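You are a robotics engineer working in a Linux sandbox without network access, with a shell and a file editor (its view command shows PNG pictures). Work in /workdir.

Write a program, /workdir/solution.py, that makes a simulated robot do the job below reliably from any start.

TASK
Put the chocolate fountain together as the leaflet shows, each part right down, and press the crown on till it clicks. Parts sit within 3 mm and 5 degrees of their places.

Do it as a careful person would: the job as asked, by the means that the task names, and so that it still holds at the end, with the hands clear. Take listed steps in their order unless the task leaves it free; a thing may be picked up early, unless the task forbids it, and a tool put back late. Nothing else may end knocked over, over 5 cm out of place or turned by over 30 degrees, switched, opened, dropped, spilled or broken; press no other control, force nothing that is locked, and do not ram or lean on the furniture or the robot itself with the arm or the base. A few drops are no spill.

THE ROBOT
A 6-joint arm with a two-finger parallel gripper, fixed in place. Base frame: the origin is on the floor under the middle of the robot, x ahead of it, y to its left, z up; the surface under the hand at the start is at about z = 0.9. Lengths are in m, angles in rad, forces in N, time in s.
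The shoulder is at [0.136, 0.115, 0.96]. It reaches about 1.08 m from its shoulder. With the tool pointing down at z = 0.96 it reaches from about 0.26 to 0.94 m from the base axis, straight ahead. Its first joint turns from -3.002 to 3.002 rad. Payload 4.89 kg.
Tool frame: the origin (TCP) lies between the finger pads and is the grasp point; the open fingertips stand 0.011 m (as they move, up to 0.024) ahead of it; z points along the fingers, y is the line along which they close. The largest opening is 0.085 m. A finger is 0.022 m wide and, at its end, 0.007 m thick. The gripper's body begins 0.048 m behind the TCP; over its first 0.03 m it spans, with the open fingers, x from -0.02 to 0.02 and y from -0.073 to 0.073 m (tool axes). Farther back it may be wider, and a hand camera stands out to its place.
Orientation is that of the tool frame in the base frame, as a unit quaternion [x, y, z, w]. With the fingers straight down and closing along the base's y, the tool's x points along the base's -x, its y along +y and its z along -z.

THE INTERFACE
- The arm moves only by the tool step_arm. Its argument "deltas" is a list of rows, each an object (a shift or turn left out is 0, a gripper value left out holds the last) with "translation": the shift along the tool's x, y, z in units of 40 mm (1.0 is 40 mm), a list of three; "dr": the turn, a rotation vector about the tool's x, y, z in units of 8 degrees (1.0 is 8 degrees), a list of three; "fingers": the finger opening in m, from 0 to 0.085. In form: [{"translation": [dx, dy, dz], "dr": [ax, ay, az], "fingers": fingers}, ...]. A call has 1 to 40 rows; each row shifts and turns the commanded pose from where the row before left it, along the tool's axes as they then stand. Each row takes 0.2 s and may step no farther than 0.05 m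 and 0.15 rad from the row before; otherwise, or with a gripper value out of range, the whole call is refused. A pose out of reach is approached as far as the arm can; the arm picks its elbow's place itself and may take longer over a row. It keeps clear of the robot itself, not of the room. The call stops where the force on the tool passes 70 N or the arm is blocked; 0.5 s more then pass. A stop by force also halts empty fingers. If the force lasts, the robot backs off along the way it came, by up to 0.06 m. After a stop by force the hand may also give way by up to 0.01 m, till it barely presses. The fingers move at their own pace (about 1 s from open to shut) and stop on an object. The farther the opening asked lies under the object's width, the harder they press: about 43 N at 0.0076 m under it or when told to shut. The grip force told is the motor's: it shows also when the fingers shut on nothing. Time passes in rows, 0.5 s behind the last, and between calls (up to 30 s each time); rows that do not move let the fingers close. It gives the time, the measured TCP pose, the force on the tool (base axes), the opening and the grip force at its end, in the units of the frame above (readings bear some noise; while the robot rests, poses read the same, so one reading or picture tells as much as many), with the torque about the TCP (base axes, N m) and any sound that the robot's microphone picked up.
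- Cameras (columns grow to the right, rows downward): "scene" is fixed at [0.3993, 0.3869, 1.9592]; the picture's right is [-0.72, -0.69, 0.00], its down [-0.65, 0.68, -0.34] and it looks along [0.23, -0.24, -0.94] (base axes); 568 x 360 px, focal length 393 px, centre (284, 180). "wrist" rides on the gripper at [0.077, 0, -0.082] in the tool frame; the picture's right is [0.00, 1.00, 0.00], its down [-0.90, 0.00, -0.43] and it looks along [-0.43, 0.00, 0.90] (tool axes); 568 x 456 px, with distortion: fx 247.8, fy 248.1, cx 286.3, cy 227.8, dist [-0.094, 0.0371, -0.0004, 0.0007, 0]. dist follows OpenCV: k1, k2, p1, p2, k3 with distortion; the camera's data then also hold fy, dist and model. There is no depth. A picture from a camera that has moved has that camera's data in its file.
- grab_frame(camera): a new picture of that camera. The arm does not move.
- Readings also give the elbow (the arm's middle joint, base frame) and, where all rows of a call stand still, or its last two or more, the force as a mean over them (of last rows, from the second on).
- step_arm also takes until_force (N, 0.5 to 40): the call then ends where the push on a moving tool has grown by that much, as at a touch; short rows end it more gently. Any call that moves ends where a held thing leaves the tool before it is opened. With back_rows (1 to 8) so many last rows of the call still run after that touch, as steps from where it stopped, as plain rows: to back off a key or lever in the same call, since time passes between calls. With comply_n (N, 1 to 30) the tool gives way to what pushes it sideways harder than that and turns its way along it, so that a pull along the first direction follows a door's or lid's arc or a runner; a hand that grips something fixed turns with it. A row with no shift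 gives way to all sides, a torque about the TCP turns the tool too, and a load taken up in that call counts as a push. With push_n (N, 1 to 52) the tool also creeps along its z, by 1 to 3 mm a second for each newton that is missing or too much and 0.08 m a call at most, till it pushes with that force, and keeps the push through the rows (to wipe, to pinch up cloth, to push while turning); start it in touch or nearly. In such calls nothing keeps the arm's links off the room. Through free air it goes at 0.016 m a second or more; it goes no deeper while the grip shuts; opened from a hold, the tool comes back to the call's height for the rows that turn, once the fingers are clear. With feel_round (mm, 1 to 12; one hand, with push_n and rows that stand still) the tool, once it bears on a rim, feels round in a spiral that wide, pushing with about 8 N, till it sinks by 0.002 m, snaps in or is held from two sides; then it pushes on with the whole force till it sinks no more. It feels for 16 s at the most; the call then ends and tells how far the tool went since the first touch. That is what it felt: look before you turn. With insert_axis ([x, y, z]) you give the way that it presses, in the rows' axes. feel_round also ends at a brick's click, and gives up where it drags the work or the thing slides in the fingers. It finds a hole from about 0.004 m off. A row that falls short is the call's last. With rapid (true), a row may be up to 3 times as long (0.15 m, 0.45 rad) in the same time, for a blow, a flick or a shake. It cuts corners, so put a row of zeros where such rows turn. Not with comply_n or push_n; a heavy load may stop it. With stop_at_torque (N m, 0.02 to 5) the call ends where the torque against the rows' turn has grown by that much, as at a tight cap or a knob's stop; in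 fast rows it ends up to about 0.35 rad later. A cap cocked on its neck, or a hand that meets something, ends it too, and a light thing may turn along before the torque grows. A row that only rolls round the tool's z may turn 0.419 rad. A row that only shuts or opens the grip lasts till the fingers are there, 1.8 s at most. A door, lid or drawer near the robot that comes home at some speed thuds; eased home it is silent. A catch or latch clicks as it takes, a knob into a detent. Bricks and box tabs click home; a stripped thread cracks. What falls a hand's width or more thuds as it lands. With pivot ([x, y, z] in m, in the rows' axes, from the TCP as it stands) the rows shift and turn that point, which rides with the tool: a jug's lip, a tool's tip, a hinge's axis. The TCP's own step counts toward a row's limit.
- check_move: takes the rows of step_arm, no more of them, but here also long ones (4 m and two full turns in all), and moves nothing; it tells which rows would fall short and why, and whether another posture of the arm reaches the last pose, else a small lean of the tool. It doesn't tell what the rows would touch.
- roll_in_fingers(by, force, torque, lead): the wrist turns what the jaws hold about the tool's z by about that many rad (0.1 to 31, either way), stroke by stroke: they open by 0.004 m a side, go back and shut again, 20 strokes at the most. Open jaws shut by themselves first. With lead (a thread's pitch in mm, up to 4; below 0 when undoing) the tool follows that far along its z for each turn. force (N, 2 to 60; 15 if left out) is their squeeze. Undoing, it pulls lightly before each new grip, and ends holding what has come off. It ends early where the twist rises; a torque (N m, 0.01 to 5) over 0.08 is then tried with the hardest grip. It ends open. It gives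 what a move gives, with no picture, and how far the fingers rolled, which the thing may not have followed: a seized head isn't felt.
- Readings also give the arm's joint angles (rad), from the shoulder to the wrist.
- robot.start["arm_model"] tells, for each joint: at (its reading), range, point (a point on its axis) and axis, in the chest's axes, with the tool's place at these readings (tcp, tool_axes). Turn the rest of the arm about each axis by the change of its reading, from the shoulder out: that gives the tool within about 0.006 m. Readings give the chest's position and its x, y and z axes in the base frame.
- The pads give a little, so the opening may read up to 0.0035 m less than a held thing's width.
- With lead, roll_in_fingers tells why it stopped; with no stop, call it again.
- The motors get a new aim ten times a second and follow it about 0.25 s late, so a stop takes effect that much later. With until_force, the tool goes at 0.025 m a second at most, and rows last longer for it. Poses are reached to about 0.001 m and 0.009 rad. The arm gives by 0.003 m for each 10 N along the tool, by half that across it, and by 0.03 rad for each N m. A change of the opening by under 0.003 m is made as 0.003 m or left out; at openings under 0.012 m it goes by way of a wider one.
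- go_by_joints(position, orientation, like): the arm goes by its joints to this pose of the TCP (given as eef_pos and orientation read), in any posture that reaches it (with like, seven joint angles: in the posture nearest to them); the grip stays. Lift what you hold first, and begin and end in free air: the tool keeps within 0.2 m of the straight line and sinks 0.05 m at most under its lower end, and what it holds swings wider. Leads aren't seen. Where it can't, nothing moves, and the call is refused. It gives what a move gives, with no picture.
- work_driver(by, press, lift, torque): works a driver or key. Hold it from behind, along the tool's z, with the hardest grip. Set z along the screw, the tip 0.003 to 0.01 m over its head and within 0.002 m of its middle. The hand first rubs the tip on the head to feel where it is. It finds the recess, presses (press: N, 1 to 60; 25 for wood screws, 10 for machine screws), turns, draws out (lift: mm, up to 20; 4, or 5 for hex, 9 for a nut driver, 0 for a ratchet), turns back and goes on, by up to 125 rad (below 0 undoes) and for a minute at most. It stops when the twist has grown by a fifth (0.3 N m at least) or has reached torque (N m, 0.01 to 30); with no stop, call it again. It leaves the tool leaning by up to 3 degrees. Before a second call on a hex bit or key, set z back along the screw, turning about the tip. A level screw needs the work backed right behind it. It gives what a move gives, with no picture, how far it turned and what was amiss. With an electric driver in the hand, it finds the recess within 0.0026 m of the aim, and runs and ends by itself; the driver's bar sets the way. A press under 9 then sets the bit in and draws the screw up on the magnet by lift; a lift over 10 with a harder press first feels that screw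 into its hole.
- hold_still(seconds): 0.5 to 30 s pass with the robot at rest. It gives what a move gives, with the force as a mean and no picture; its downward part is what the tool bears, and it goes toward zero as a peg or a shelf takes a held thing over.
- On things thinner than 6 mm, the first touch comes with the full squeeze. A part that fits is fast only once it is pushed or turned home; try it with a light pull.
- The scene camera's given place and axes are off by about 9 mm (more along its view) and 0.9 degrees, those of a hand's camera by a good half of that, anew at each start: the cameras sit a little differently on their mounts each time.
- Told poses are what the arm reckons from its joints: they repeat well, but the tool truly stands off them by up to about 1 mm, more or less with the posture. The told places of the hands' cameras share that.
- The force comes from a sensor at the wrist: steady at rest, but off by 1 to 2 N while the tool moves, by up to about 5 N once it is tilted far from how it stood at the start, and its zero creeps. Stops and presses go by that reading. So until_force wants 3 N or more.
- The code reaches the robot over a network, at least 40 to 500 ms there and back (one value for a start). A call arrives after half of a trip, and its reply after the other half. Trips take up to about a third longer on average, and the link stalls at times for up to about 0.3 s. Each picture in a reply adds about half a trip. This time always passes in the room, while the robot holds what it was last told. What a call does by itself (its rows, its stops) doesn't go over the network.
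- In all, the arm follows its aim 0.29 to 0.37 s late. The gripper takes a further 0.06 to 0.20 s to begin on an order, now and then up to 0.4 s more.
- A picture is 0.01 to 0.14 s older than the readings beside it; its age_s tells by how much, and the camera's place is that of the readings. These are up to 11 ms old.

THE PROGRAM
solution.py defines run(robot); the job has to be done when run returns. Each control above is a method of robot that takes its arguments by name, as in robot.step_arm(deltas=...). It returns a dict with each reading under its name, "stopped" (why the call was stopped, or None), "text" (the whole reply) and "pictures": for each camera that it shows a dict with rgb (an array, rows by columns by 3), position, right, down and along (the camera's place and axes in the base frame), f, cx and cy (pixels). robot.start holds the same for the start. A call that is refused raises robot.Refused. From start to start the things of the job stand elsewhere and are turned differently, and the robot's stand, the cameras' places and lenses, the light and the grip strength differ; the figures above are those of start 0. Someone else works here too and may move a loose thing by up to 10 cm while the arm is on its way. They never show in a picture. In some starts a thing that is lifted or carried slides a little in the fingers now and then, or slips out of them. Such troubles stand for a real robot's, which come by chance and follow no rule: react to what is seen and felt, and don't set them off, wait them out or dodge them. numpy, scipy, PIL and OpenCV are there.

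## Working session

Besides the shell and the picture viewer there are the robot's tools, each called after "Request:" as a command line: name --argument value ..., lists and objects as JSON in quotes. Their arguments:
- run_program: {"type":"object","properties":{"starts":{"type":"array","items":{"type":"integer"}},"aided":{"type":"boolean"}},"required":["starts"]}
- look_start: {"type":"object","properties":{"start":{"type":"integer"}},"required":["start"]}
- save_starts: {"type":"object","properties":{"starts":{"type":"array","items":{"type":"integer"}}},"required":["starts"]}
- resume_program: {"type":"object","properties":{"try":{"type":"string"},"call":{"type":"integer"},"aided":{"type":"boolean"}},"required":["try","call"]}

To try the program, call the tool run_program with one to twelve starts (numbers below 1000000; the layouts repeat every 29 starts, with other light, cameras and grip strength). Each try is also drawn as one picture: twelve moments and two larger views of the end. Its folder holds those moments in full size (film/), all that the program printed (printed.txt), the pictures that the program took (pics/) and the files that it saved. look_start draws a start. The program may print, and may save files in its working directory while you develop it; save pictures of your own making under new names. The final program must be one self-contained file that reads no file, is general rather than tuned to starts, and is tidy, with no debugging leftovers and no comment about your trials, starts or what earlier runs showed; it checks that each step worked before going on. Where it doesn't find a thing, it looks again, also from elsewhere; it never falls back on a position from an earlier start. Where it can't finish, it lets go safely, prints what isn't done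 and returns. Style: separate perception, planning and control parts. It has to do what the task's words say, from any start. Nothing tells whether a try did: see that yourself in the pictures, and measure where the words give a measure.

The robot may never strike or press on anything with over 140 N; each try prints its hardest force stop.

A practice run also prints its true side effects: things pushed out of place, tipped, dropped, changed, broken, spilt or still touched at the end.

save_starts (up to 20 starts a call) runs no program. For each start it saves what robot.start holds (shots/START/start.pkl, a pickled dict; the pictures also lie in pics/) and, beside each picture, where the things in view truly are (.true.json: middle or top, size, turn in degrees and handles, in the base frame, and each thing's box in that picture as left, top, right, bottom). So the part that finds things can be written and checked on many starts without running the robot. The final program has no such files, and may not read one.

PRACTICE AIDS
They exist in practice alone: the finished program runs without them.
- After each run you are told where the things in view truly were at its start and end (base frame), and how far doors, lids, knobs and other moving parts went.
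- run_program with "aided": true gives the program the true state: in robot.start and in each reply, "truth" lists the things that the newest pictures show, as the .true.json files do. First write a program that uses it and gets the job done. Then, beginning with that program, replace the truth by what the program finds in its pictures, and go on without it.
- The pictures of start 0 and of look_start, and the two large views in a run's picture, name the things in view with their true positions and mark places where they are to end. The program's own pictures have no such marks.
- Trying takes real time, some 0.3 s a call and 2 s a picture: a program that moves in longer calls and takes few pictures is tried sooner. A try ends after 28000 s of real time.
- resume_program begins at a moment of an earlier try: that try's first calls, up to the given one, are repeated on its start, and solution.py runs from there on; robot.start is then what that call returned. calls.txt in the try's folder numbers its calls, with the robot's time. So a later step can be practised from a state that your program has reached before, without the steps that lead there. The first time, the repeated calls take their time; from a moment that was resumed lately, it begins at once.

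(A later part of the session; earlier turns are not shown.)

```bash
cd /workdir; cat src/30_planning.py
```

```text
# ======================================================================== planning

CAMERA = np.array([0.077, 0.0, -0.082])
CLEAR_SIGHT = unit(np.array([-0.16, 0.0, 1.0]))     # the middle of what the fingers leave in view


class Kinematics:
    """The arm, elbow up; joint angles come as rows of six."""

    def __init__(self, start):
        model = start["arm_model"]
        points, axes = np.array(model["point"]), np.array(model["axis"])
        self.shoulder = points[0] + start["chest position"]
        self.upper_arm, self.forearm = (
            norm(across(points[j] - points[i], unit(axes[1]))) for i, j in ((1, 3), (3, 4)))
        self.side = (points[5] - points[0]) @ unit(axes[1])
        self.wrist = abs((points[6] - points[5]) @ unit(axes[5]))
        self.hand = (np.array(model["tcp"]) - points[5]) @ unit(axes[6])
        self.low, self.high = np.array(model["range"])[[0, 1, 3, 4, 5, 6]].T
        self.low[[2, 4]], self.high[4] = (0.2, 0.25), np.pi - 0.25

    @staticmethod
    def _plane(swing):
        zero = np.zeros_like(swing)
        return (np.stack([np.cos(swing), np.sin(swing), zero], -1),
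                np.stack([-np.sin(swing), np.cos(swing), zero], -1))

    def solve(self, p, R):
        """Joint angles for tool poses; NaN where out of reach."""
        x, z = R[..., 0], R[..., 2]
        centre = p - self.hand * z - self.shoulder
        with np.errstate(invalid="ignore"):
            swing = np.arctan2(centre[..., 1], centre[..., 0]) - np.arcsin(self.side / norm(centre[..., :2]))
            out, left = self._plane(swing)
            link = unit(np.cross(z, left))
            first = centre - self.wrist * link
            u, v = (first * out).sum(-1), first[..., 2]
            a, b = self.upper_arm, self.forearm
            elbow = np.arccos((u * u + v * v - a * a - b * b) / (2 * a * b))
            lift = np.arctan2(u, v) - np.arctan2(b * np.sin(elbow), a + b * np.cos(elbow))
            pitch = np.arctan2(-link[..., 2], (link * out).sum(-1))
            roll = np.arctan2((np.cross(-link, x) * z).sum(-1), -(link * x).sum(-1))
            bend = np.arccos((z * left).sum(-1))
        return np.stack([swing, lift, elbow, lift + elbow - pitch, bend, roll], -1)

    def slack(self, joints):
        """How far the nearest joint is from its end; negative where out of reach."""
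        return np.nan_to_num(np.minimum(joints - self.low, self.high - joints).min(-1), nan=-1)

    def place(self, joints):
        """The tool's place and axes, and the elbow and wrist joints' places."""
        swing, lift, elbow, wrist, bend, roll = (joints[..., i, None] for i in range(6))
        out, left = self._plane(swing[..., 0])
        at_elbow = self.shoulder + self.upper_arm * (np.sin(lift) * out + np.cos(lift) * UP)
        first = at_elbow + self.forearm * (np.sin(lift + elbow) * out + np.cos(lift + elbow) * UP)
        pitch = lift + elbow - wrist
        link = np.cos(pitch) * out - np.sin(pitch) * UP
        second = first + self.side * left
        centre = second + self.wrist * link
        z = np.cos(bend) * left + np.sin(bend) * np.cross(left, link)
        x = -np.cos(roll) * link - np.sin(roll) * np.cross(z, link)
        R = np.stack([x, np.cross(z, x), z], -1)
        return centre + self.hand * z, R, (at_elbow, first, second, centre)


def hand_balls(opening):
    """Balls (x, y, z, radius in the tool frame) that cover the pads, and the rest of the hand."""
    y, z = opening / 2 / MM, fingertip(opening) / MM
    pads = [(x, y + 3.5, z - back, 3.5) for x in (-8.5, 0, 8.5) for back in (2.5, 10, 18, 26, 34)]
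    pads += [(x, y + 9, z - back, 5.5) for x in (-4, 4) for back in (11, 21, 31)]
    links = [(x, y + side, z - back, 9) for x in (-6, 6) for side, back in ((11, 42), (22, 43))]
    links += [(x, y + 10 + (5 - y) * k, z - 54 - (26 + z - 54 + 30) * k, 9)
              for x in (-11, 11) for k in (0, 0.33, 0.67)]
    links += [(0, y + 24 + (34 - y) * k, z - 45 - (z + 20) * k, 15) for k in (0.35, 0.7, 1)]
    links += [(x, side, -58, 10) for x in (-11, 11) for side in (8, 26)] + [(0, 30, -80, 24)]
    body = [(0, 0, -100, 41), (0, 0, -135, 44), (0, 0, -170, 44), (0, 0, -205, 44),
            (80, 0, -97, 27), (58, 0, -118, 20)]

    def mirrored(balls):
        return balls + [(a, -b, c, r) for a, b, c, r in balls]
    return np.array(mirrored(pads)) * MM, np.array(mirrored(links) + body) * MM


def body_balls(body, radius=5 * MM):
    """Balls that line the outside of a body."""
    shape, axes = body.shape, shortest_turn(UP, body.axis)
    hull = cv2.convexHull(np.float32(np.r_[shape.corners, shape.corners * [-1, 1]]))[:, 0]
    rings = [a + (b - a) * k for a, b in zip(hull, np.roll(hull, -1, 0)) if min(a[0], b[0]) > 0
             for k in np.linspace(0, 1, 2 + int(norm(b - a) / 0.02))]
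    rings = np.unique(np.round(np.array(rings) / (2 * MM)), axis=0) * 2 * MM
    points = np.array([max(r - radius, 0) * heading(t) + np.clip(h, radius, shape.height - radius) * UP
                       for r, h in rings for t in np.linspace(0, 2 * np.pi, 5 + int(r / (5 * MM)), False)])
    return np.c_[body.foot + points @ axes.T, np.full(len(points), radius)]


@dataclass
class Room:
    """What the hand has to keep clear of."""
    kinematics: Kinematics
    mat: Mat = None
    bodies: dict = field(default_factory=dict)
    unsure: bool = True     # a part may stand anywhere
    peg: np.ndarray = None  # where the auger stood on the mat

    def without(self, *shapes):
        return replace(self, bodies={shape: body for shape, body in self.bodies.items() if shape not in shapes})

    def _fixed_distance(self, points):
        """To the counter, and to the space behind and beside the mat where other things stand."""
        z = points[..., 2]
        if self.mat is None:
            return z - (COUNTER_Z + 0.2)
        x, y = np.moveaxis(self.mat.local(points), -1, 0)
        (deep, wide), side = self.mat.half, np.abs(y)
        blocks = [(np.maximum(np.abs(x) - deep, side - wide), MAT_Z),
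                  (deep + 0.012 + 0.2 * (z - COUNTER_Z) - x, COUNTER_Z + 0.3),
                  (np.maximum(wide + 0.1 - side, -deep - 0.1 - x), COUNTER_Z + 0.12),
                  (np.maximum(wide + 0.25 - side, -deep - 0.1 - x), COUNTER_Z + 0.45)]
        if self.unsure:
            blocks.append((-deep - 0.25 - x, MAT_Z + AUGER.height))
        distance = z - COUNTER_Z
        for beside, top in blocks:
            outside = np.hypot(np.maximum(beside, 0), np.maximum(z - top, 0))
            distance = np.minimum(distance, outside + np.minimum(np.maximum(beside, z - top), 0))
        return distance

    def gap(self, points, radii, without=(), fixed=True):
        """The smallest gap between balls (..., n, 3) and the room."""
        distance = self._fixed_distance(points) if fixed else np.full(points.shape[:-1], 1.0)
        for shape, body in self.bodies.items():
            if shape not in without:
                distance = np.minimum(distance, body.distance(points))
        return (distance - radii).min(-1)

    def arm_gap(self, joints):
        """The gap between the arm's links and the room, or the hand."""
        p, R, (elbow, first, second, centre) = self.kinematics.place(joints)
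        forearm = np.stack([elbow + (first - elbow) * k for k in np.linspace(0, 1, 9)], -2)
        wrist = np.stack([(first + second) / 2, second, second + 0.25 * (second - centre),
                          (second + centre) / 2, centre, centre - 0.02 * R[..., 2]], -2)
        gap = np.minimum(self.gap(forearm, np.linspace(0.06, 0.048, 9)), self.gap(wrist, 0.048))
        hand = carried(np.array([[0.08, 0, -0.1], [0, 0.06, -0.06], [0, -0.06, -0.06], [0, 0, 0]]), p, R)
        return np.minimum(gap, norm(hand[..., None, :] - forearm[..., None, :, :]).min((-1, -2)) - 0.09)


def carried(points, p, R):
    """Points of the tool frame in the base frame, for each of many tool poses."""
    return p[..., None, :] + points[:, :3] @ np.swapaxes(R, -1, -2)


@dataclass(frozen=True)
class Step:
    """One picture of the leaflet."""
    shape: Shape
    onto: Shape
    seat: float         # height of its foot over the foot of the part that it sits on
    sleeve: float       # length of the close fit


LEAFLET = tuple(Step(shape, onto, seat * MM, sleeve * MM) for shape, onto, seat, sleeve in (
    (BASIN, BASE, 70, 12), (AUGER, BASE, 82, 19), (LOWER_TOWER, BASIN, 3, 15),
    (LARGE_TIER, LOWER_TOWER, 32, 35), (UPPER_TOWER, LOWER_TOWER, 76, 14),
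    (MEDIUM_TIER, UPPER_TOWER, 2, 40), (SMALL_TIER, UPPER_TOWER, 45, 36), (CROWN, UPPER_TOWER, 88, 10)))


@dataclass(frozen=True)
class Grip:
    """Where the fingers take a part across its axis."""
    shape: Shape
    width: float
    low: float          # height of the fingers' lowest corner over the end that it stands on
    lean: float         # the lean of the hand that suits it best
    inverted: bool      # for a part that stands on its head
    retreat = 0.0       # how far the fingers have to draw back once they have let go

    @property
    def pinch(self):
        """The height over the part's foot at which the pads bear."""
        return self.shape.height - self.low - 5 * MM if self.inverted else self.low + 5 * MM

    @property
    def open_width(self):
        return self.width + 16 * MM

    def _held(self, lean, corner, frame=np.eye(3)):
        """The part in the tool's frame, with the hand leant in a frame and its lowest corner at a point."""
        R = frame @ tool_axes(0, lean)
        tool = Pose(corner - R @ [np.copysign(11 * MM, lean), 0, fingertip(self.width)], R)
        foot, axis = (self.shape.height * UP, -UP) if self.inverted else (np.zeros(3), UP)
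        return Body(self.shape, foot, axis).in_hand(tool)

    def holds(self, body):
        """The ways to hold a body: (how poorly it suits, the body in the tool's frame)."""
        for lean, back in product(np.arange(-75, 76, 5) * DEG, (0, 4 * MM, 8 * MM) if body.lies else (0,)):
            misfit = ((lean - self.lean) / (20 * DEG)) ** 2
            ahead = np.interp(abs(lean) / DEG, [0, 20, 35, 50, 90], [-11, -6, -1, 2.5, 12]) * MM - back
            yield (min(misfit, 3 + 0.3 * np.sqrt(misfit)) + back / (6 * MM),
                   self._held(lean, np.array([np.copysign(1, lean) * ahead, 0, self.low])))

    def squared(self, held):
        """A held body once the pads have centred and squared it."""
        axis = unit(held.axis * [1, 0, 1])
        return replace(held, foot=held.at(self.pinch) * [1, 0, 1] - self.pinch * axis, axis=axis)

    def landings(self, held):
        """The ways to put a held body down, the best first: (tool axes, height to let go at)."""
        upright = np.arctan2(-held.axis[0], -held.axis[2])
        leans = sorted([upright, *np.arange(-70, 41, 5) * DEG], key=lambda lean: -np.cos(lean - upright))
        return [(tool_axes(0, lean), 0) for lean in leans]


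class RimGrip(Grip):
    """Where the fingers take an upturned tier by its wall, with one of them inside."""
    open_width = 26 * MM
    retreat = 90 * MM

    def holds(self, body):
        for lean, side in product(np.array([50, 45, 40, 15, -15, -45]) * DEG, (-1, 1)):
            corner = np.array([0, side * (self.shape.radius - 6 * MM), self.low])
            yield abs(lean - self.lean) / (8 * DEG), self._held(lean, corner, turn([-side * 19 * DEG, 0, 0]))

    def squared(self, held):
        return held

    def landings(self, held):
        """Far enough past its edge to tip onto its foot, or else upturned as it is."""
        x, y, z = held.axis
        roll, upright = turn([0, 0, -np.arctan(y / x)]), -np.copysign(np.arccos(-z), x)
        return [(tool_axes(0, upright - np.copysign(tilt * DEG, upright)) @ roll, fall * MM)
                for fall, tilt in product((0, 8, 16), (45, 51, 57, 62))] + [(shortest_turn(held.axis, -UP), 0)]


GRIPS = {(shape, inverted): Grip(shape, width * MM, low * MM, lean * DEG, inverted)
         for shape, width, low, lean, inverted in (
    (BASE, 32, 72, 0, False), (BASIN, 39, 5.5, -40, False), (AUGER, 19.4, 98, 15, False),
    (LOWER_TOWER, 46, 63, -50, False), (LOWER_TOWER, 46, 55, -65, True),
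    (UPPER_TOWER, 32, 65, -40, False), (UPPER_TOWER, 39, 86, -65, True),
    (LARGE_TIER, 53, 25, -50, False), (MEDIUM_TIER, 45, 22, -50, False), (SMALL_TIER, 39, 19, -45, False),
    (CROWN, 52, 6, -35, False), (CROWN, 38.6, 12.5, -65, True))}
GRIPS.update({(tier, True): RimGrip(tier, 5 * MM, tier.height - 12 * MM, 45 * DEG, True)
              for tier in (LARGE_TIER, MEDIUM_TIER, SMALL_TIER)})
AZIMUTHS = np.arange(24) * 15 * DEG
PRESS_OPENING = 40 * MM     # puts the fingertips on the crown's rim


def seat_of(room, step):
    """Where a part belongs."""
    return Body(step.shape, room.bodies[step.onto].at(step.seat), room.bodies[BASE].axis)


def grip_for(body):
    grip = GRIPS.get((body.shape, bool(body.tilt > 135 * DEG)))
    if grip is None:
        raise Trouble(f"the {body.shape.name} lies upside down")
    return grip


def tool_poses(held, goal, azimuths=AZIMUTHS):
    """Tool poses that bring a held body to a goal, all round the goal's axis."""
    R = turn(azimuths[:, None] * goal.axis) @ shortest_turn(held.axis, goal.axis)
    return goal.foot - R @ held.foot, R


def nearest_tool_pose(tool, held, goal):
    """The tool pose that brings a held body to a goal with the least turn."""
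    R = shortest_turn(tool.R @ held.axis, goal.axis) @ tool.R
    return Pose(goal.foot - R @ held.foot, R)


def stroke_cost(room, p, R, shifts, opening, touched):
    """How poor straight strokes from tool poses are; infinite where they cannot be made.

    The pads may come close to the shapes in `touched`, and to what those rest on.
    """
    p = p[:, None] + np.asarray(shifts)
    R = np.broadcast_to(R[:, None], p.shape + (3,))
    joints = room.kinematics.solve(p, R)
    slack = room.kinematics.slack(joints).min(1)
    cost = np.full(len(p), np.inf)
    ok = (slack > 0.06) & (np.ptp(np.nan_to_num(joints[..., 5]), axis=1) < 1.5)
    if ok.any():
        p, R, (pads, rest) = p[ok], R[ok], hand_balls(opening)
        pad_gap = room.gap(carried(pads, p, R), pads[:, 3], without=touched).min(1)
        hand_gap = room.gap(carried(rest, p, R), rest[:, 3]).min(1)
        arm_gap = room.arm_gap(joints[ok]).min(1)
        cost[ok] = np.where(
            (pad_gap > 1.5 * MM) & (hand_gap > 3 * MM) & (arm_gap > 12 * MM),
            sum(4 * np.maximum(1 - have / want, 0) ** 2 for have, want in (
                (pad_gap, 10 * MM), (hand_gap, 18 * MM), (arm_gap, 50 * MM), (slack[ok], 0.4))),
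            np.inf)
    return cost, joints[:, 0]


def hover_over(grip, body):
    """The shift from a grip to where the open hand is clear of the part."""
    if body.lies:
        return (body.shape.radius + 45 * MM) * UP
    return (body.shape.height - grip.low + 25 * MM) * body.axis * np.sign(body.axis[2])


def passing_height(room, body, stack):
    """How far a body has to rise for its foot to come level with the top of the stack."""
    return max((room.bodies[shape].top - body.foot) @ room.bodies[BASE].axis for shape in stack)


def sighting_height(room, step, goal, stack):
    """How far over its seat a part is brought in: well clear, with the stack in view through it."""
    return max(passing_height(room, goal, stack) + 30 * MM, step.sleeve + 42 * MM)


def plan_placing(room, grip, held, goal, rise, joints):
    """The best tool pose for setting a held part on a goal from `rise` above: (cost, pose)."""
    p, R = tool_poses(held, goal)
    shifts = np.linspace(0, rise + 5 * MM, 2 + int(rise / 0.025))[:, None] * goal.axis
    cost, ends = stroke_cost(room.without(grip.shape), p, R, shifts, grip.open_width, ())
    cost = cost + 0.1 * np.nan_to_num(np.abs(ends - joints).sum(-1))
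    best = np.argmin(cost)
    return cost[best], Pose(p[best], R[best])


def plan_grip(room, grip, joints, shunned=(), placing_cost=lambda held, joints: 0):
    """The way to grip a part that suits where it is and where it is to go: (held body, tool pose) or None."""
    body = room.bodies[grip.shape]
    shifts = np.linspace(0, 1, 4)[:, None] * hover_over(grip, body)
    least, best = np.inf, None
    for misfit, held in sorted(grip.holds(body), key=lambda hold: hold[0]):
        if misfit > least:
            break
        p, R = tool_poses(held, body)
        cost, starts = stroke_cost(room, p, R, shifts, grip.open_width, (grip.shape,))
        cost = cost + misfit + 0.05 * np.nan_to_num(np.abs(starts - joints).sum(-1))
        for pose in shunned:
            cost[(R * pose.R).sum((1, 2)) > 1 + 2 * np.cos(25 * DEG)] += 5
        for i in np.argsort(cost)[:3]:
            if cost[i] < least and (total := cost[i] + placing_cost(held, starts[i])) < least:
                least, best = total, (held, Pose(p[i], R[i]))
    return best


def can_grip(room, shape, joints):
    return plan_grip(room, grip_for(room.bodies[shape]), joints) is not None


def find_hemmed_in(room, stack, joints):
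    """The first part that there would be no room to grip when its turn comes, or None."""
    room = room.without()
    for step in LEAFLET[len(stack) - 1:]:
        if step.shape in room.bodies and not can_grip(room, step.shape, joints):
            return step.shape
        room.bodies[step.shape] = seat_of(room, step)
    return None


def plan_clearing(room, stack, joints):
    """What to put aside so that no part is hemmed in: that part, a neighbour, or the top of the stack."""
    shape = find_hemmed_in(room, stack, joints)
    if shape is None or can_grip(room, shape, joints):
        return shape
    for other in room.bodies:
        if other not in (shape, *stack) and can_grip(room.without(other), shape, joints):
            return other
    return stack[-1] if can_grip(room.without(*stack[1:]), shape, joints) else None


def _clearance(room, shape, spots):
    """How far from other things a part would stand at some spots (x, y)."""
    gaps = [norm(spots - body.at(height)[:2]) - body.shape.radius
            for body in room.bodies.values() if body.shape is not shape
            for height in np.linspace(0, body.shape.height, 4)]
    if room.peg is not None:
        gaps.append(norm(spots - room.peg[:2]) - 5 * MM)
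    return np.min(gaps, axis=0, initial=1.0) - shape.radius


def plan_footing(room):
    """The nearest place where the base would stand with all its feet on the mat, or None."""
    shifts = np.array([far * heading(azimuth)[:2] for far, azimuth in product(np.arange(20, 141, 4) * MM, AZIMUTHS)])
    spots = room.bodies[BASE].middle[:2] + shifts
    clearance = np.minimum(_clearance(room, BASE, spots), _clearance(room, BASE, spots - shifts / 2))
    inset = room.mat.inset(spots) * (clearance > 6 * MM)
    best = np.argmax(np.minimum(inset, 62 * MM) - 0.1 * norm(shifts))
    return Body(BASE, np.append(spots[best], MAT_Z), UP) if inset[best] > 20 * MM else None


def plan_parking(room, grip, held, tool, joints):
    """The tool pose that sets a held part on a free place of the mat, as upright as can be."""
    shape = grip.shape
    spots = np.array([room.mat.point(x, y)[:2]
                      for x, y in product(np.arange(-0.1, 0.09, 0.03), np.arange(-0.33, 0.34, 0.03))])
    clearance = _clearance(room, shape, spots)
    merit = (np.minimum(clearance, 0.1) - 0.1 * norm(spots - tool.p[:2])
             + np.minimum(norm(spots - room.bodies[BASE].foot[:2]), 0.2))
    spots = [spots[i] for i in np.argsort(-merit)[:24] if clearance[i] > 5 * MM]
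    for axes, fall in grip.landings(held):
        R = turn(AZIMUTHS[:, None] * UP) @ axes
        height = MAT_Z + fall + shape.depth_under_middle(angle_between(R[0] @ held.axis, UP))
        shifts = np.outer([0, 0.03, 0.06, 0], UP) - np.array([0, 0, 0, grip.retreat])[:, None] * R[:, None, :, 2]
        for spot in spots:
            p = np.append(spot, height) - R @ held.middle
            cost, ends = stroke_cost(room.without(shape), p, R, shifts, grip.open_width, ())
            if np.isfinite(cost).any():
                best = np.argmin(cost + 0.1 * np.nan_to_num(np.abs(ends - joints).sum(-1)))
                return Pose(p[best], R[best])
    raise Trouble(f"there is no room to put the {shape.name} down")


def plan_press(room, crown, joints):
    """A tool pose, as upright as the reach allows, with both fingertips on the crown's rim."""
    for lean in np.arange(0, 46, 5) * DEG:
        R = tool_axes(0, lean)
        edge = np.array([11 * MM if lean else 0, 0, fingertip(PRESS_OPENING)])
        p, R = tool_poses(Body(CROWN, np.zeros(3), UP).in_hand(Pose(CROWN.height * UP - R @ edge, R)), crown)
        cost, ends = stroke_cost(room, p, R, [np.zeros(3), 0.03 * crown.axis], PRESS_OPENING, (CROWN,))
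        if cost.min() < 1:
            best = np.argmin(cost + 0.1 * np.nan_to_num(np.abs(ends - joints).sum(-1)))
            return Pose(p[best], R[best])
    raise Trouble("the crown is out of reach")


def moving_balls(opening, held):
    balls = list(hand_balls(opening))
    return np.concatenate(balls + ([] if held is None else [body_balls(held)]))


def plan_lift(room, tool, opening, held, height):
    """A shift that raises a held part out from among its neighbours."""
    balls = moving_balls(opening, held)
    slants = () if held.shape is AUGER else (0.2, 0.5)      # the auger stands on a peg
    ways = [UP] + [UP + slant * heading(a) for slant in slants for a in AZIMUTHS[::2]]
    p = tool.p + np.array(ways)[:, None] * np.linspace(0.2, 1, 6)[:, None] * height
    R = np.broadcast_to(tool.R, p.shape + (3,))
    gap = room.gap(carried(balls, p, R), balls[:, 3], without=(held.shape,), fixed=False).min(1)
    merit = np.minimum(gap, 15 * MM) - 5 * MM * norm(np.array(ways)[:, :2])
    merit -= room.kinematics.slack(room.kinematics.solve(p, R)).min(1) < 0.02
    return ways[np.argmax(merit)] * height


def plan_route(room, start, goal, opening, held=None):
    """Joint angles to pass through, in straight lines, from one tool pose to another."""
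    kinematics, balls = room.kinematics, moving_balls(opening, held)
    without = () if held is None else (held.shape,)

    def gaps(joints):
        p, R, _ = kinematics.place(joints)
        return np.minimum(room.gap(carried(balls, p, R), balls[:, 3], without), room.arm_gap(joints) - 5 * MM), p

    def detours(pose):
        inward = -unit(pose.p * [1, 1, 0])
        shifts = [rise * UP + back * inward for back in (0, 0.08, 0.2, 0.35) for rise in (0, 0.05, 0.11, 0.18, 0.27)]
        joints = kinematics.solve(pose.p + np.array(shifts), np.tile(pose.R, (len(shifts), 1, 1)))
        return joints[(kinematics.slack(joints) > 0.02) | (np.arange(len(shifts)) == 0)]

    leaving, arriving = detours(start), detours(goal)
    ends = np.array([leaving[0], arriving[0]])
    if np.isnan(ends).any():
        raise Trouble("a pose is out of reach")
    end_gaps, end_places = gaps(ends)
    shortfalls = {}

    def shortfall(a, b):
        """By how much a leg comes closer to things than it should; its ends may lie close."""
        key = a.tobytes() + b.tobytes()
        if key not in shortfalls:
            gap, p = gaps(np.linspace(a, b, 2 + int(travel(a, b) / 0.015)))
            near_ends = end_gaps - 2 * MM + 0.15 * norm(p[:, None] - end_places)
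            shortfalls[key] = max(0.0, np.max(np.minimum(near_ends.min(1), 30 * MM) - gap))
        return shortfalls[key]

    def travel(a, b):
        return np.abs(b - a) @ [0.8, 0.7, 0.4, 0.25, 0.25, 0.1]

    routes = [(ends[0], a, b, ends[1]) for a, b in product(leaving, arriving)]
    routes.sort(key=lambda route: sum(map(travel, route, route[1:])))
    best = (np.inf, None)
    for route in routes:
        worst = max(shortfall(*route[:2]), shortfall(*route[2:]))
        if worst < best[0]:
            best = min(best, (max(worst, shortfall(*route[1:3])), route), key=lambda item: item[0])
        if best[0] == 0:
            break
    if best[0] > 12 * MM:
        raise Trouble("there is no clear way for the arm")
    return best[1]


def plan_sight(room, target, distance, azimuth, lean, opening):
    """A clear tool pose that looks at a point from about the way asked, or None."""
    options = np.array(list(product((1, 1.2, 1.45), np.arange(-4, 5) * 15 * DEG, np.arange(-3, 4) * 10 * DEG)))
    R = np.array([tool_axes(azimuth + a, lean + b) for _, a, b in options])
    p = target - R @ CAMERA - options[:, :1] * distance * (R @ CLEAR_SIGHT)
    cost, _ = stroke_cost(room, p, R, [np.zeros(3)], opening, ())
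    cost = 3 * cost + np.abs(options - [1, 0, 0]) @ [2.5, 1, 2]
    best = np.argmin(cost)
    return Pose(p[best], R[best]) if np.isfinite(cost[best]) else None
```

```bash
cd /workdir; cat src/40_control.py; sed -n 1,280p src/50_task.py
```

```text
# ======================================================================== control

class Stopped(Trouble):
    """A move ended before its goal."""


class Arm:
    """The robot's controls, in poses of the base frame."""

    def __init__(self, robot, room):
        self.robot, self.room = robot, room
        self.mount = Mount()
        self.held = None
        self.clicks = 0
        self._read(robot.start)
        self.aim = self.tool

    def _read(self, reply):
        self.tool = Pose(np.array(reply["eef_pos"], float), Rotation.from_quat(reply["orientation"]).as_matrix())
        self.force = np.array(reply.get("mean force", reply["contact_force"]), float)
        self.opening = reply["opening"]
        self.clicks += sum(line.startswith("heard") and ("click" in line or "snap" in line)
                           for line in reply["text"].splitlines())

    @property
    def joints(self):
        return self.room.kinematics.solve(self.aim.p, self.aim.R)

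    def follow(self, poses, **options):
        """Step through poses, one a row; gives why the arm stopped early, or None."""
        for first in range(0, len(poses), 40):
            rows = []
            for pose in poses[first:first + 40]:
                rows.append({"translation": ((pose.p - self.aim.p) @ self.aim.R / 0.04).tolist(),
                             "dr": (rotvec_of(self.aim.R.T @ pose.R) / (8 * DEG)).tolist()})
                self.aim = pose
            reply = self.robot.step_arm(deltas=rows, **options)
            self._read(reply)
            if reply["stopped"]:
                self.aim = self.tool
                return reply["stopped"]
        return None

    def line(self, goal, stride=0.02, **options):
        """Move straight to a pose; gives why the arm stopped early, or None."""
        start = self.aim
        twist = rotvec_of(goal.R @ start.R.T)
        count = int(max(norm(goal.p - start.p) / stride, norm(twist) / 0.1)) + 1
        return self.follow([Pose(start.p + k * (goal.p - start.p), turn(k * twist) @ start.R)
                            for k in np.arange(1, count + 1) / count], **options)

    def move(self, goal, stride=0.02, **options):
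        """Move straight to a pose that nothing should be in the way of."""
        why = self.line(goal, stride, **options)
        if why:
            raise Stopped(why)

    def back_off(self, by):
        """Move away from a touch; the robot may stop once as the touch ends."""
        goal = self.aim.shifted(by)
        if self.line(goal, stride=0.01):
            self.move(goal, stride=0.01)

    def travel(self, goal):
        """Go to a pose by a way that keeps clear of the room."""
        route = plan_route(self.room, self.aim, goal, self.opening, self.held)
        joints = np.concatenate([np.linspace(a, b, 200) for a, b in zip(route, route[1:])])
        p, R, _ = self.room.kinematics.place(joints)
        twist = Rotation.from_matrix(R[1:] @ R[:-1].transpose(0, 2, 1)).magnitude()
        rows = np.r_[0, np.cumsum(np.maximum(norm(np.diff(p, axis=0)) / 0.03, twist / 0.1))]
        marks = np.linspace(0, rows[-1], int(rows[-1]) + 2)[1:-1]
        why = self.follow([Pose(p[i], R[i]) for i in np.searchsorted(rows, marks)] + [goal])
        if why:
            raise Stopped(why)
        self.settle(goal)

    def settle(self, goal, within=1.2 * MM):
        """Take out what is left between the pose reached and a goal in free air."""
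        if norm(self.tool.p - goal.p) > within or norm(rotvec_of(goal.R @ self.tool.R.T)) > 0.6 * DEG:
            self.aim = self.tool
            self.move(goal)

    def fingers(self, opening):
        self._read(self.robot.step_arm(deltas=[{"fingers": float(np.clip(opening, 0, 0.085))}]))

    def rest(self, seconds=0.5):
        """Stand still; gives the mean force."""
        self._read(self.robot.hold_still(seconds=seconds))
        return self.force

    def look(self):
        picture = self.robot.grab_frame(camera="wrist")["pictures"]["wrist"]
        return View(picture, self.mount, self.tool, self.opening)

    def look_from_above(self):
        return View(self.robot.grab_frame(camera="scene")["pictures"]["scene"], Mount())


# ======================================================================== looking about

# Rounds of views, each wider than the last: a point (x, y) of the mat, distance, azimuth, lean.
TOURS = (
    [(-0.08, y, 0.46, 0, 10) for y in (-0.25, 0, 0.25)] + [(-0.08, 0.22, 0.36, 80, 22), (-0.08, -0.22, 0.36, -80, 22)],
    [(x, y, 0.42, 60 * np.sign(y), 0) for x, y in ((0, -0.35), (-0.25, -0.3), (-0.25, 0), (-0.25, 0.3), (0, 0.35))],
    [(x, y, 0.34, 0, -10) for x in (0.05, -0.2) for y in np.sign(x) * np.linspace(-0.45, 0.45, 5)],
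)


class Scout:
    """Moves the camera about and keeps the room's bodies up to date."""

    def __init__(self, arm, room):
        self.arm, self.room = arm, room
        self.stack = [BASE]

    def others(self, *shapes):
        """The known bodies but for some, with the one in the hand."""
        held = [] if self.arm.held is None else [self.arm.held]
        return [body for body in [*self.room.bodies.values(), *held] if body.shape not in shapes]

    def remember(self, bodies):
        self.room.bodies.update((body.shape, body) for body in bodies)

    def bearing(self, point):
        """The direction from the shoulder to a point, in degrees."""
        x, y, _ = point - self.room.kinematics.shoulder
        return np.arctan2(y, x) / DEG

    def look_at(self, target, distance, azimuth, lean):
        """A list with one view of a point, or an empty one if the hand cannot get there."""
        pose = plan_sight(self.room, target, distance, azimuth * DEG, lean * DEG, self.arm.opening)
        if pose is None:
            return []
        self.arm.travel(pose)
        return [self.arm.look()]

    def tour(self, stops):
        return [view for x, y, *way in stops for view in self.look_at(self.room.mat.point(x, y), *way)]

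    # -------------------------------------------------------------------- the loose parts

    def locate_mat(self):
        """Find the mat from above, or else by sweeping the counter with the wrist camera."""
        self.room.mat = find_mat([self.arm.look_from_above()])
        if self.room.mat is None:
            spots = [0.65 * heading(azimuth * DEG) + MAT_Z * UP for azimuth in (-50, -25, 0, 25, 50)]
            self.room.mat = find_mat([view for spot in spots for view in self.look_at(spot, 0.5, self.bearing(spot), 10)])
        if self.room.mat is None:
            raise Trouble("the mat is not to be found")

    def locate_base(self):
        """Find the base and, from views all round it, the camera's mount; gives the views."""
        room = self.room
        for stops in (TOURS[0][:3], TOURS[1], TOURS[2]):
            views = self.tour(stops)
            room.mat = find_mat(views) or room.mat
            _, base = detect(BASE, [0], red_spots(views, room.mat), views, room.mat, [])
            if base is None:
                continue
            views += (self.tour(TOURS[0][3:4]) + self.look_at(base.middle, 0.24, 150, -45)
                      + self.look_at(base.middle, 0.27, 0, 40) + self.tour(TOURS[0][4:])
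                      + self.look_at(base.middle, 0.24, -120, -35))
            base = calibrate(base, views)
            print(' base', [round(support(base, [view]), 2) for view in views])  # dbg
            if support(base, views) > SURE and not is_gone(base, views[-1:], []):
                room.mat = find_mat(views[:len(stops)]) or room.mat
                room.bodies[BASE] = base
                return views
        raise Trouble("the base is not to be found")

    def survey(self):
        room = self.room
        self.locate_mat()
        views = self.locate_base()
        room.bodies.update(find_parts(SHAPES[1:], views, room.mat, self.others(), 0.08))
        self.remember(fit([resting(body, room.mat) for body in self.others()], views, calibrate=True))
        print(' mount', self.arm.mount.error * [1e3, 1e3, 1e3, 57.3, 57.3, 57.3])  # dbg
        self.search()
        if AUGER in room.bodies and room.bodies[AUGER].tilt < 45 * DEG:
            room.peg = room.bodies[AUGER].foot

    def search(self):
        """Look all round for the parts whose places are not known."""
        room = self.room
        for stops, margin in zip(TOURS, (0.08, 0.2, 0.3)):
            room.unsure = len(room.bodies) < len(SHAPES)
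            if room.unsure:
                views = self.tour(stops)
                self.forget_moved(views)
                missing = [shape for shape in SHAPES if shape not in room.bodies]
                print(' search', [shape.name for shape in missing])  # dbg
                room.bodies.update(find_parts(missing, views, room.mat, self.others(), margin))
        room.unsure = len(room.bodies) < len(SHAPES)

    def forget_moved(self, views):
        """Forget the loose parts that are no longer where they were; gives whether there were any."""
        gone = [shape for shape, body in self.room.bodies.items()
                if shape not in self.stack and is_gone(body, views, self.others())]
        for shape in gone:
            print('gone:', shape.name)  # dbg
            del self.room.bodies[shape]
        return bool(gone)

    def refit(self, shape, views):
        """Update a loose part from close views; forget it if they do not show it there."""
        before, others = self.room.bodies.pop(shape), self.others()
        body, = fit([resting(before, self.room.mat)], views, others, (6, 4, 3, 2, 2, 1.5))
        score = support(body, views, others)
        if score < SURE + 0.08 and len(views) > 1:
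            askew_score, askew = find_askew(before, 15 * MM, views, others)
            print('  askew', round(score, 2), round(askew_score, 2))  # dbg
            if askew_score > max(SURE, score + 0.1):
                score, body = askew_score, askew
        score = min(score, 1.5 * support(body, views[-1:], others))
        print('  refit', shape.name, round(score, 2), (body.middle - before.middle) * 1e3, round(body.tilt / DEG, 1), truth_error(body))  # dbg
        if score > PLAUSIBLE:
            self.room.bodies[shape] = body
        return score > PLAUSIBLE

    def inspect(self, shape):
        """Look closely at a loose part, and find it anew if it has been moved; gives the views."""
        for _ in range(4):
            if shape not in self.room.bodies:
                self.search()
            if shape not in self.room.bodies:
                break
            body = self.room.bodies[shape]
            azimuth = self.bearing(body.middle)
            views = self.look_at(body.middle, 0.28, azimuth, 10)
            if abs(body.axis[2]) < np.cos(3 * DEG) or not views:
                views += self.look_at(body.middle, 0.22, azimuth + 70, 10)
            if self.forget_moved(views):
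                self.search()
            elif views and self.refit(shape, views):
                return views
        raise Trouble(f"the {shape.name} is not to be found")

    # -------------------------------------------------------------------- the stack

    def follow_stack(self, views, needed=PLAUSIBLE, span=8 * MM, pitch=0.8 * MM):
        """Update the stack for a shift as a whole; gives whether the views show it."""
        stack = [self.room.bodies[shape] for shape in self.stack]
        score, bodies = find_stack(stack, views, self.others(*self.stack), span, pitch)
        print('  stack', round(score, 2), (bodies[0].foot - stack[0].foot)[:2] * 1e3, truth_error(bodies[0]))  # dbg
        if score > needed:
            self.remember(bodies)
        return score > needed

    def refit_seated(self, shapes, views, play):
        """Parts of the stack may be off sideways by their play, but hardly in height or tilt."""
        guesses = [Guess(self.room.bodies[shape], np.array([play, play, 0.2 * MM]), (2 if shape is AUGER else 0.1) * DEG)
                   for shape in shapes]
        self.remember(fit(guesses, views, self.others(*shapes), (3, 2, 1.5, 1.5)))

    def measure_stack(self):
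        """Look at the stack from two sides, and find it anew if it has been moved; gives the views."""
        for _ in range(2):
            top = self.room.bodies[self.stack[-1]].middle
            azimuth = self.bearing(top)
            views = self.look_at(top, 0.22, azimuth + 50, 25) + self.look_at(top, 0.22, azimuth - 50, 25)
            if views and self.follow_stack(views):
                return views
            self.follow_stack(self.tour(TOURS[0][:3]), span=0.12, pitch=3 * MM)
        raise Trouble("the base is not to be found")

    def refit_base(self):
        """Measure how the bare base stands."""
        views = self.measure_stack()
        base, = fit([Guess(self.room.bodies[BASE], pivot=BASE.height / 2)], views, self.others(BASE))
        self.remember(fit([resting(base, self.room.mat)], views, self.others(BASE)))
        print('  base now', self.room.bodies[BASE].tilt / DEG, truth_error(self.room.bodies[BASE]))  # dbg

    def check_seated(self, step, views, needed=PLAUSIBLE):
        """Add a part to the stack if the views show it on its seat; note where else on the stack it is."""
        seat, others = seat_of(self.room, step), self.others(step.shape)
        body, = fit([Guess(seat, 3 * MM, 3 * DEG)], views, others, (6, 4, 3, 2, 2, 1.5))
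        score = support(body, views, others)
        if score < SURE:
            score, body = find_askew(seat, passing_height(self.room, seat, self.stack) + 15 * MM, views, others)
        print('  seating', round(score, 2), (body.foot - seat.foot) * 1e3, round(angle_between(body.axis, seat.axis) / DEG, 1), truth_error(body))  # dbg
        debug(views[0], [body, *[self.room.bodies[s] for s in self.stack]])  # dbg
        self.room.bodies.pop(step.shape, None)
        if score < needed:
            return False
        highest = 8 * MM if step.shape is CROWN else 3 * MM
        if norm(body.foot - seat.foot) > highest or angle_between(body.axis, seat.axis) > 4.5 * DEG:
            self.room.bodies[step.shape] = body
            return False
        self.room.bodies[step.shape] = body if step.shape is CROWN else seat
        self.stack.append(step.shape)
        self.refit_seated([step.onto, step.shape], views, 1.5 * MM)
        return True


# ======================================================================== the job

# Where to aim in repeated tries, along and across the way the hand faces.
NUDGES = np.array([(0, 0), (0, 0), (1.5, 0), (-1.5, 0), (0, 1.5), (0, -1.5)]) * MM
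GIVE = np.diag([0.15, 0.15, 0.3]) * MM      # of the arm for each newton, in the tool's axes
MOST_TROUBLES = 10


class Job:
    def __init__(self, robot):
        self.room = Room(Kinematics(robot.start))
        self.arm = Arm(robot, self.room)
        self.scout = Scout(self.arm, self.room)
        self.home = self.arm.tool
        self.grip = None
        self.tried = {shape: [] for shape in SHAPES}    # grips, so that a poor one is not repeated
        self.clicked = False

    # -------------------------------------------------------------------- handling

    @property
    def holding(self):
        return self.arm.held is not None and self.arm.opening > self.grip.width / 5

    def take(self, shape, goal=None, rise=0.0):
        """Take hold of a part; gives whether the hold suits setting it on a goal from `rise` above."""
        arm, room = self.arm, self.room
        views = self.scout.inspect(shape)
        grip = self.grip = grip_for(room.bodies[shape])
        direct = goal and not grip.inverted and plan_grip(
            room, grip, arm.joints, self.tried[shape],
            lambda held, joints: plan_placing(room, grip, held, goal, rise, joints)[0])
        plan = direct or plan_grip(room, grip, arm.joints, self.tried[shape])
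        if plan is None:
            raise Trouble(f"there is no room to grip the {shape.name}")
        held, pose = plan
        print('  grip lean', round(np.arctan2(-held.axis[0], -held.axis[2]) / DEG), 'z', pose.R[:, 2], bool(direct))  # dbg
        hover = hover_over(grip, room.bodies[shape])
        arm.fingers(grip.open_width)
        arm.travel(pose.shifted(hover))
        if not self.scout.refit(shape, views + [arm.look()]):
            raise Trouble(f"the {shape.name} has been moved")
        pose = nearest_tool_pose(pose, held, room.bodies[shape])
        self.tried[shape].append(pose)
        arm.move(pose.shifted(0.9 * hover))
        if arm.line(pose, until_force=5) and norm(arm.tool.p - pose.p) > 3 * MM:
            raise Trouble(f"the hand met something on its way to the {shape.name}")
        print('  at grip', (arm.tool.p - pose.p) @ pose.R * 1e3, arm.force)  # dbg
        arm.fingers(0)
        print('  closed', round(arm.opening * 1e3, 1), arm.force)  # dbg
        if abs(arm.opening - grip.width + 1.5 * MM) > 4 * MM:
            raise Trouble(f"the fingers missed the {shape.name}")
        self.tried[shape].pop()
        arm.held = grip.squared(room.bodies.pop(shape).in_hand(arm.tool))
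        return bool(direct)

    def lift(self):
        """Raise the held part off the stack, or out from among its neighbours."""
        arm, room = self.arm, self.room
        part, base = arm.held.in_room(arm.tool), room.bodies[BASE]
        if norm(across(part.middle - base.foot, base.axis)) < 30 * MM:
            shift = max(passing_height(room, part, self.scout.stack) + 15 * MM, 0) * base.axis
        else:
            shift = plan_lift(room, arm.aim, arm.opening, arm.held, 35 * MM) * (part.foot[2] < MAT_Z + 0.1)
        arm.move(arm.aim.shifted(shift), stride=0.008)

    def check_hold(self, view, refine=False):
        """See where the held part is between the pads; gives whether it has slid or turned."""
        arm, others = self.arm, self.scout.others(self.grip.shape)
        if not self.holding:
            raise Trouble(f"the {self.grip.shape.name} slipped out")
        score, held = find_in_hand(arm.held, self.grip.pinch, view, others)
        slid = support(arm.held, [view], others) < 0.65 * score
        print('  held', (held.middle - arm.held.middle) * 1e3, round(angle_between(held.axis, arm.held.axis) / DEG, 1), round(support(arm.held, [view], others), 2), round(score, 2), 'SLID' * int(slid), 'open', round(arm.opening * 1e3, 1), truth_error((held if slid or refine else arm.held).in_room(arm.tool)))  # dbg
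        debug(view, [held, *[self.room.bodies[s] for s in self.scout.stack if s in self.room.bodies]])  # dbg
        if slid or refine:
            arm.held = held
        return slid

    def lower(self, goal, height, **options):
        """Bring the held part to a height over a goal, allowing for how the arm lags its aim."""
        arm = self.arm
```

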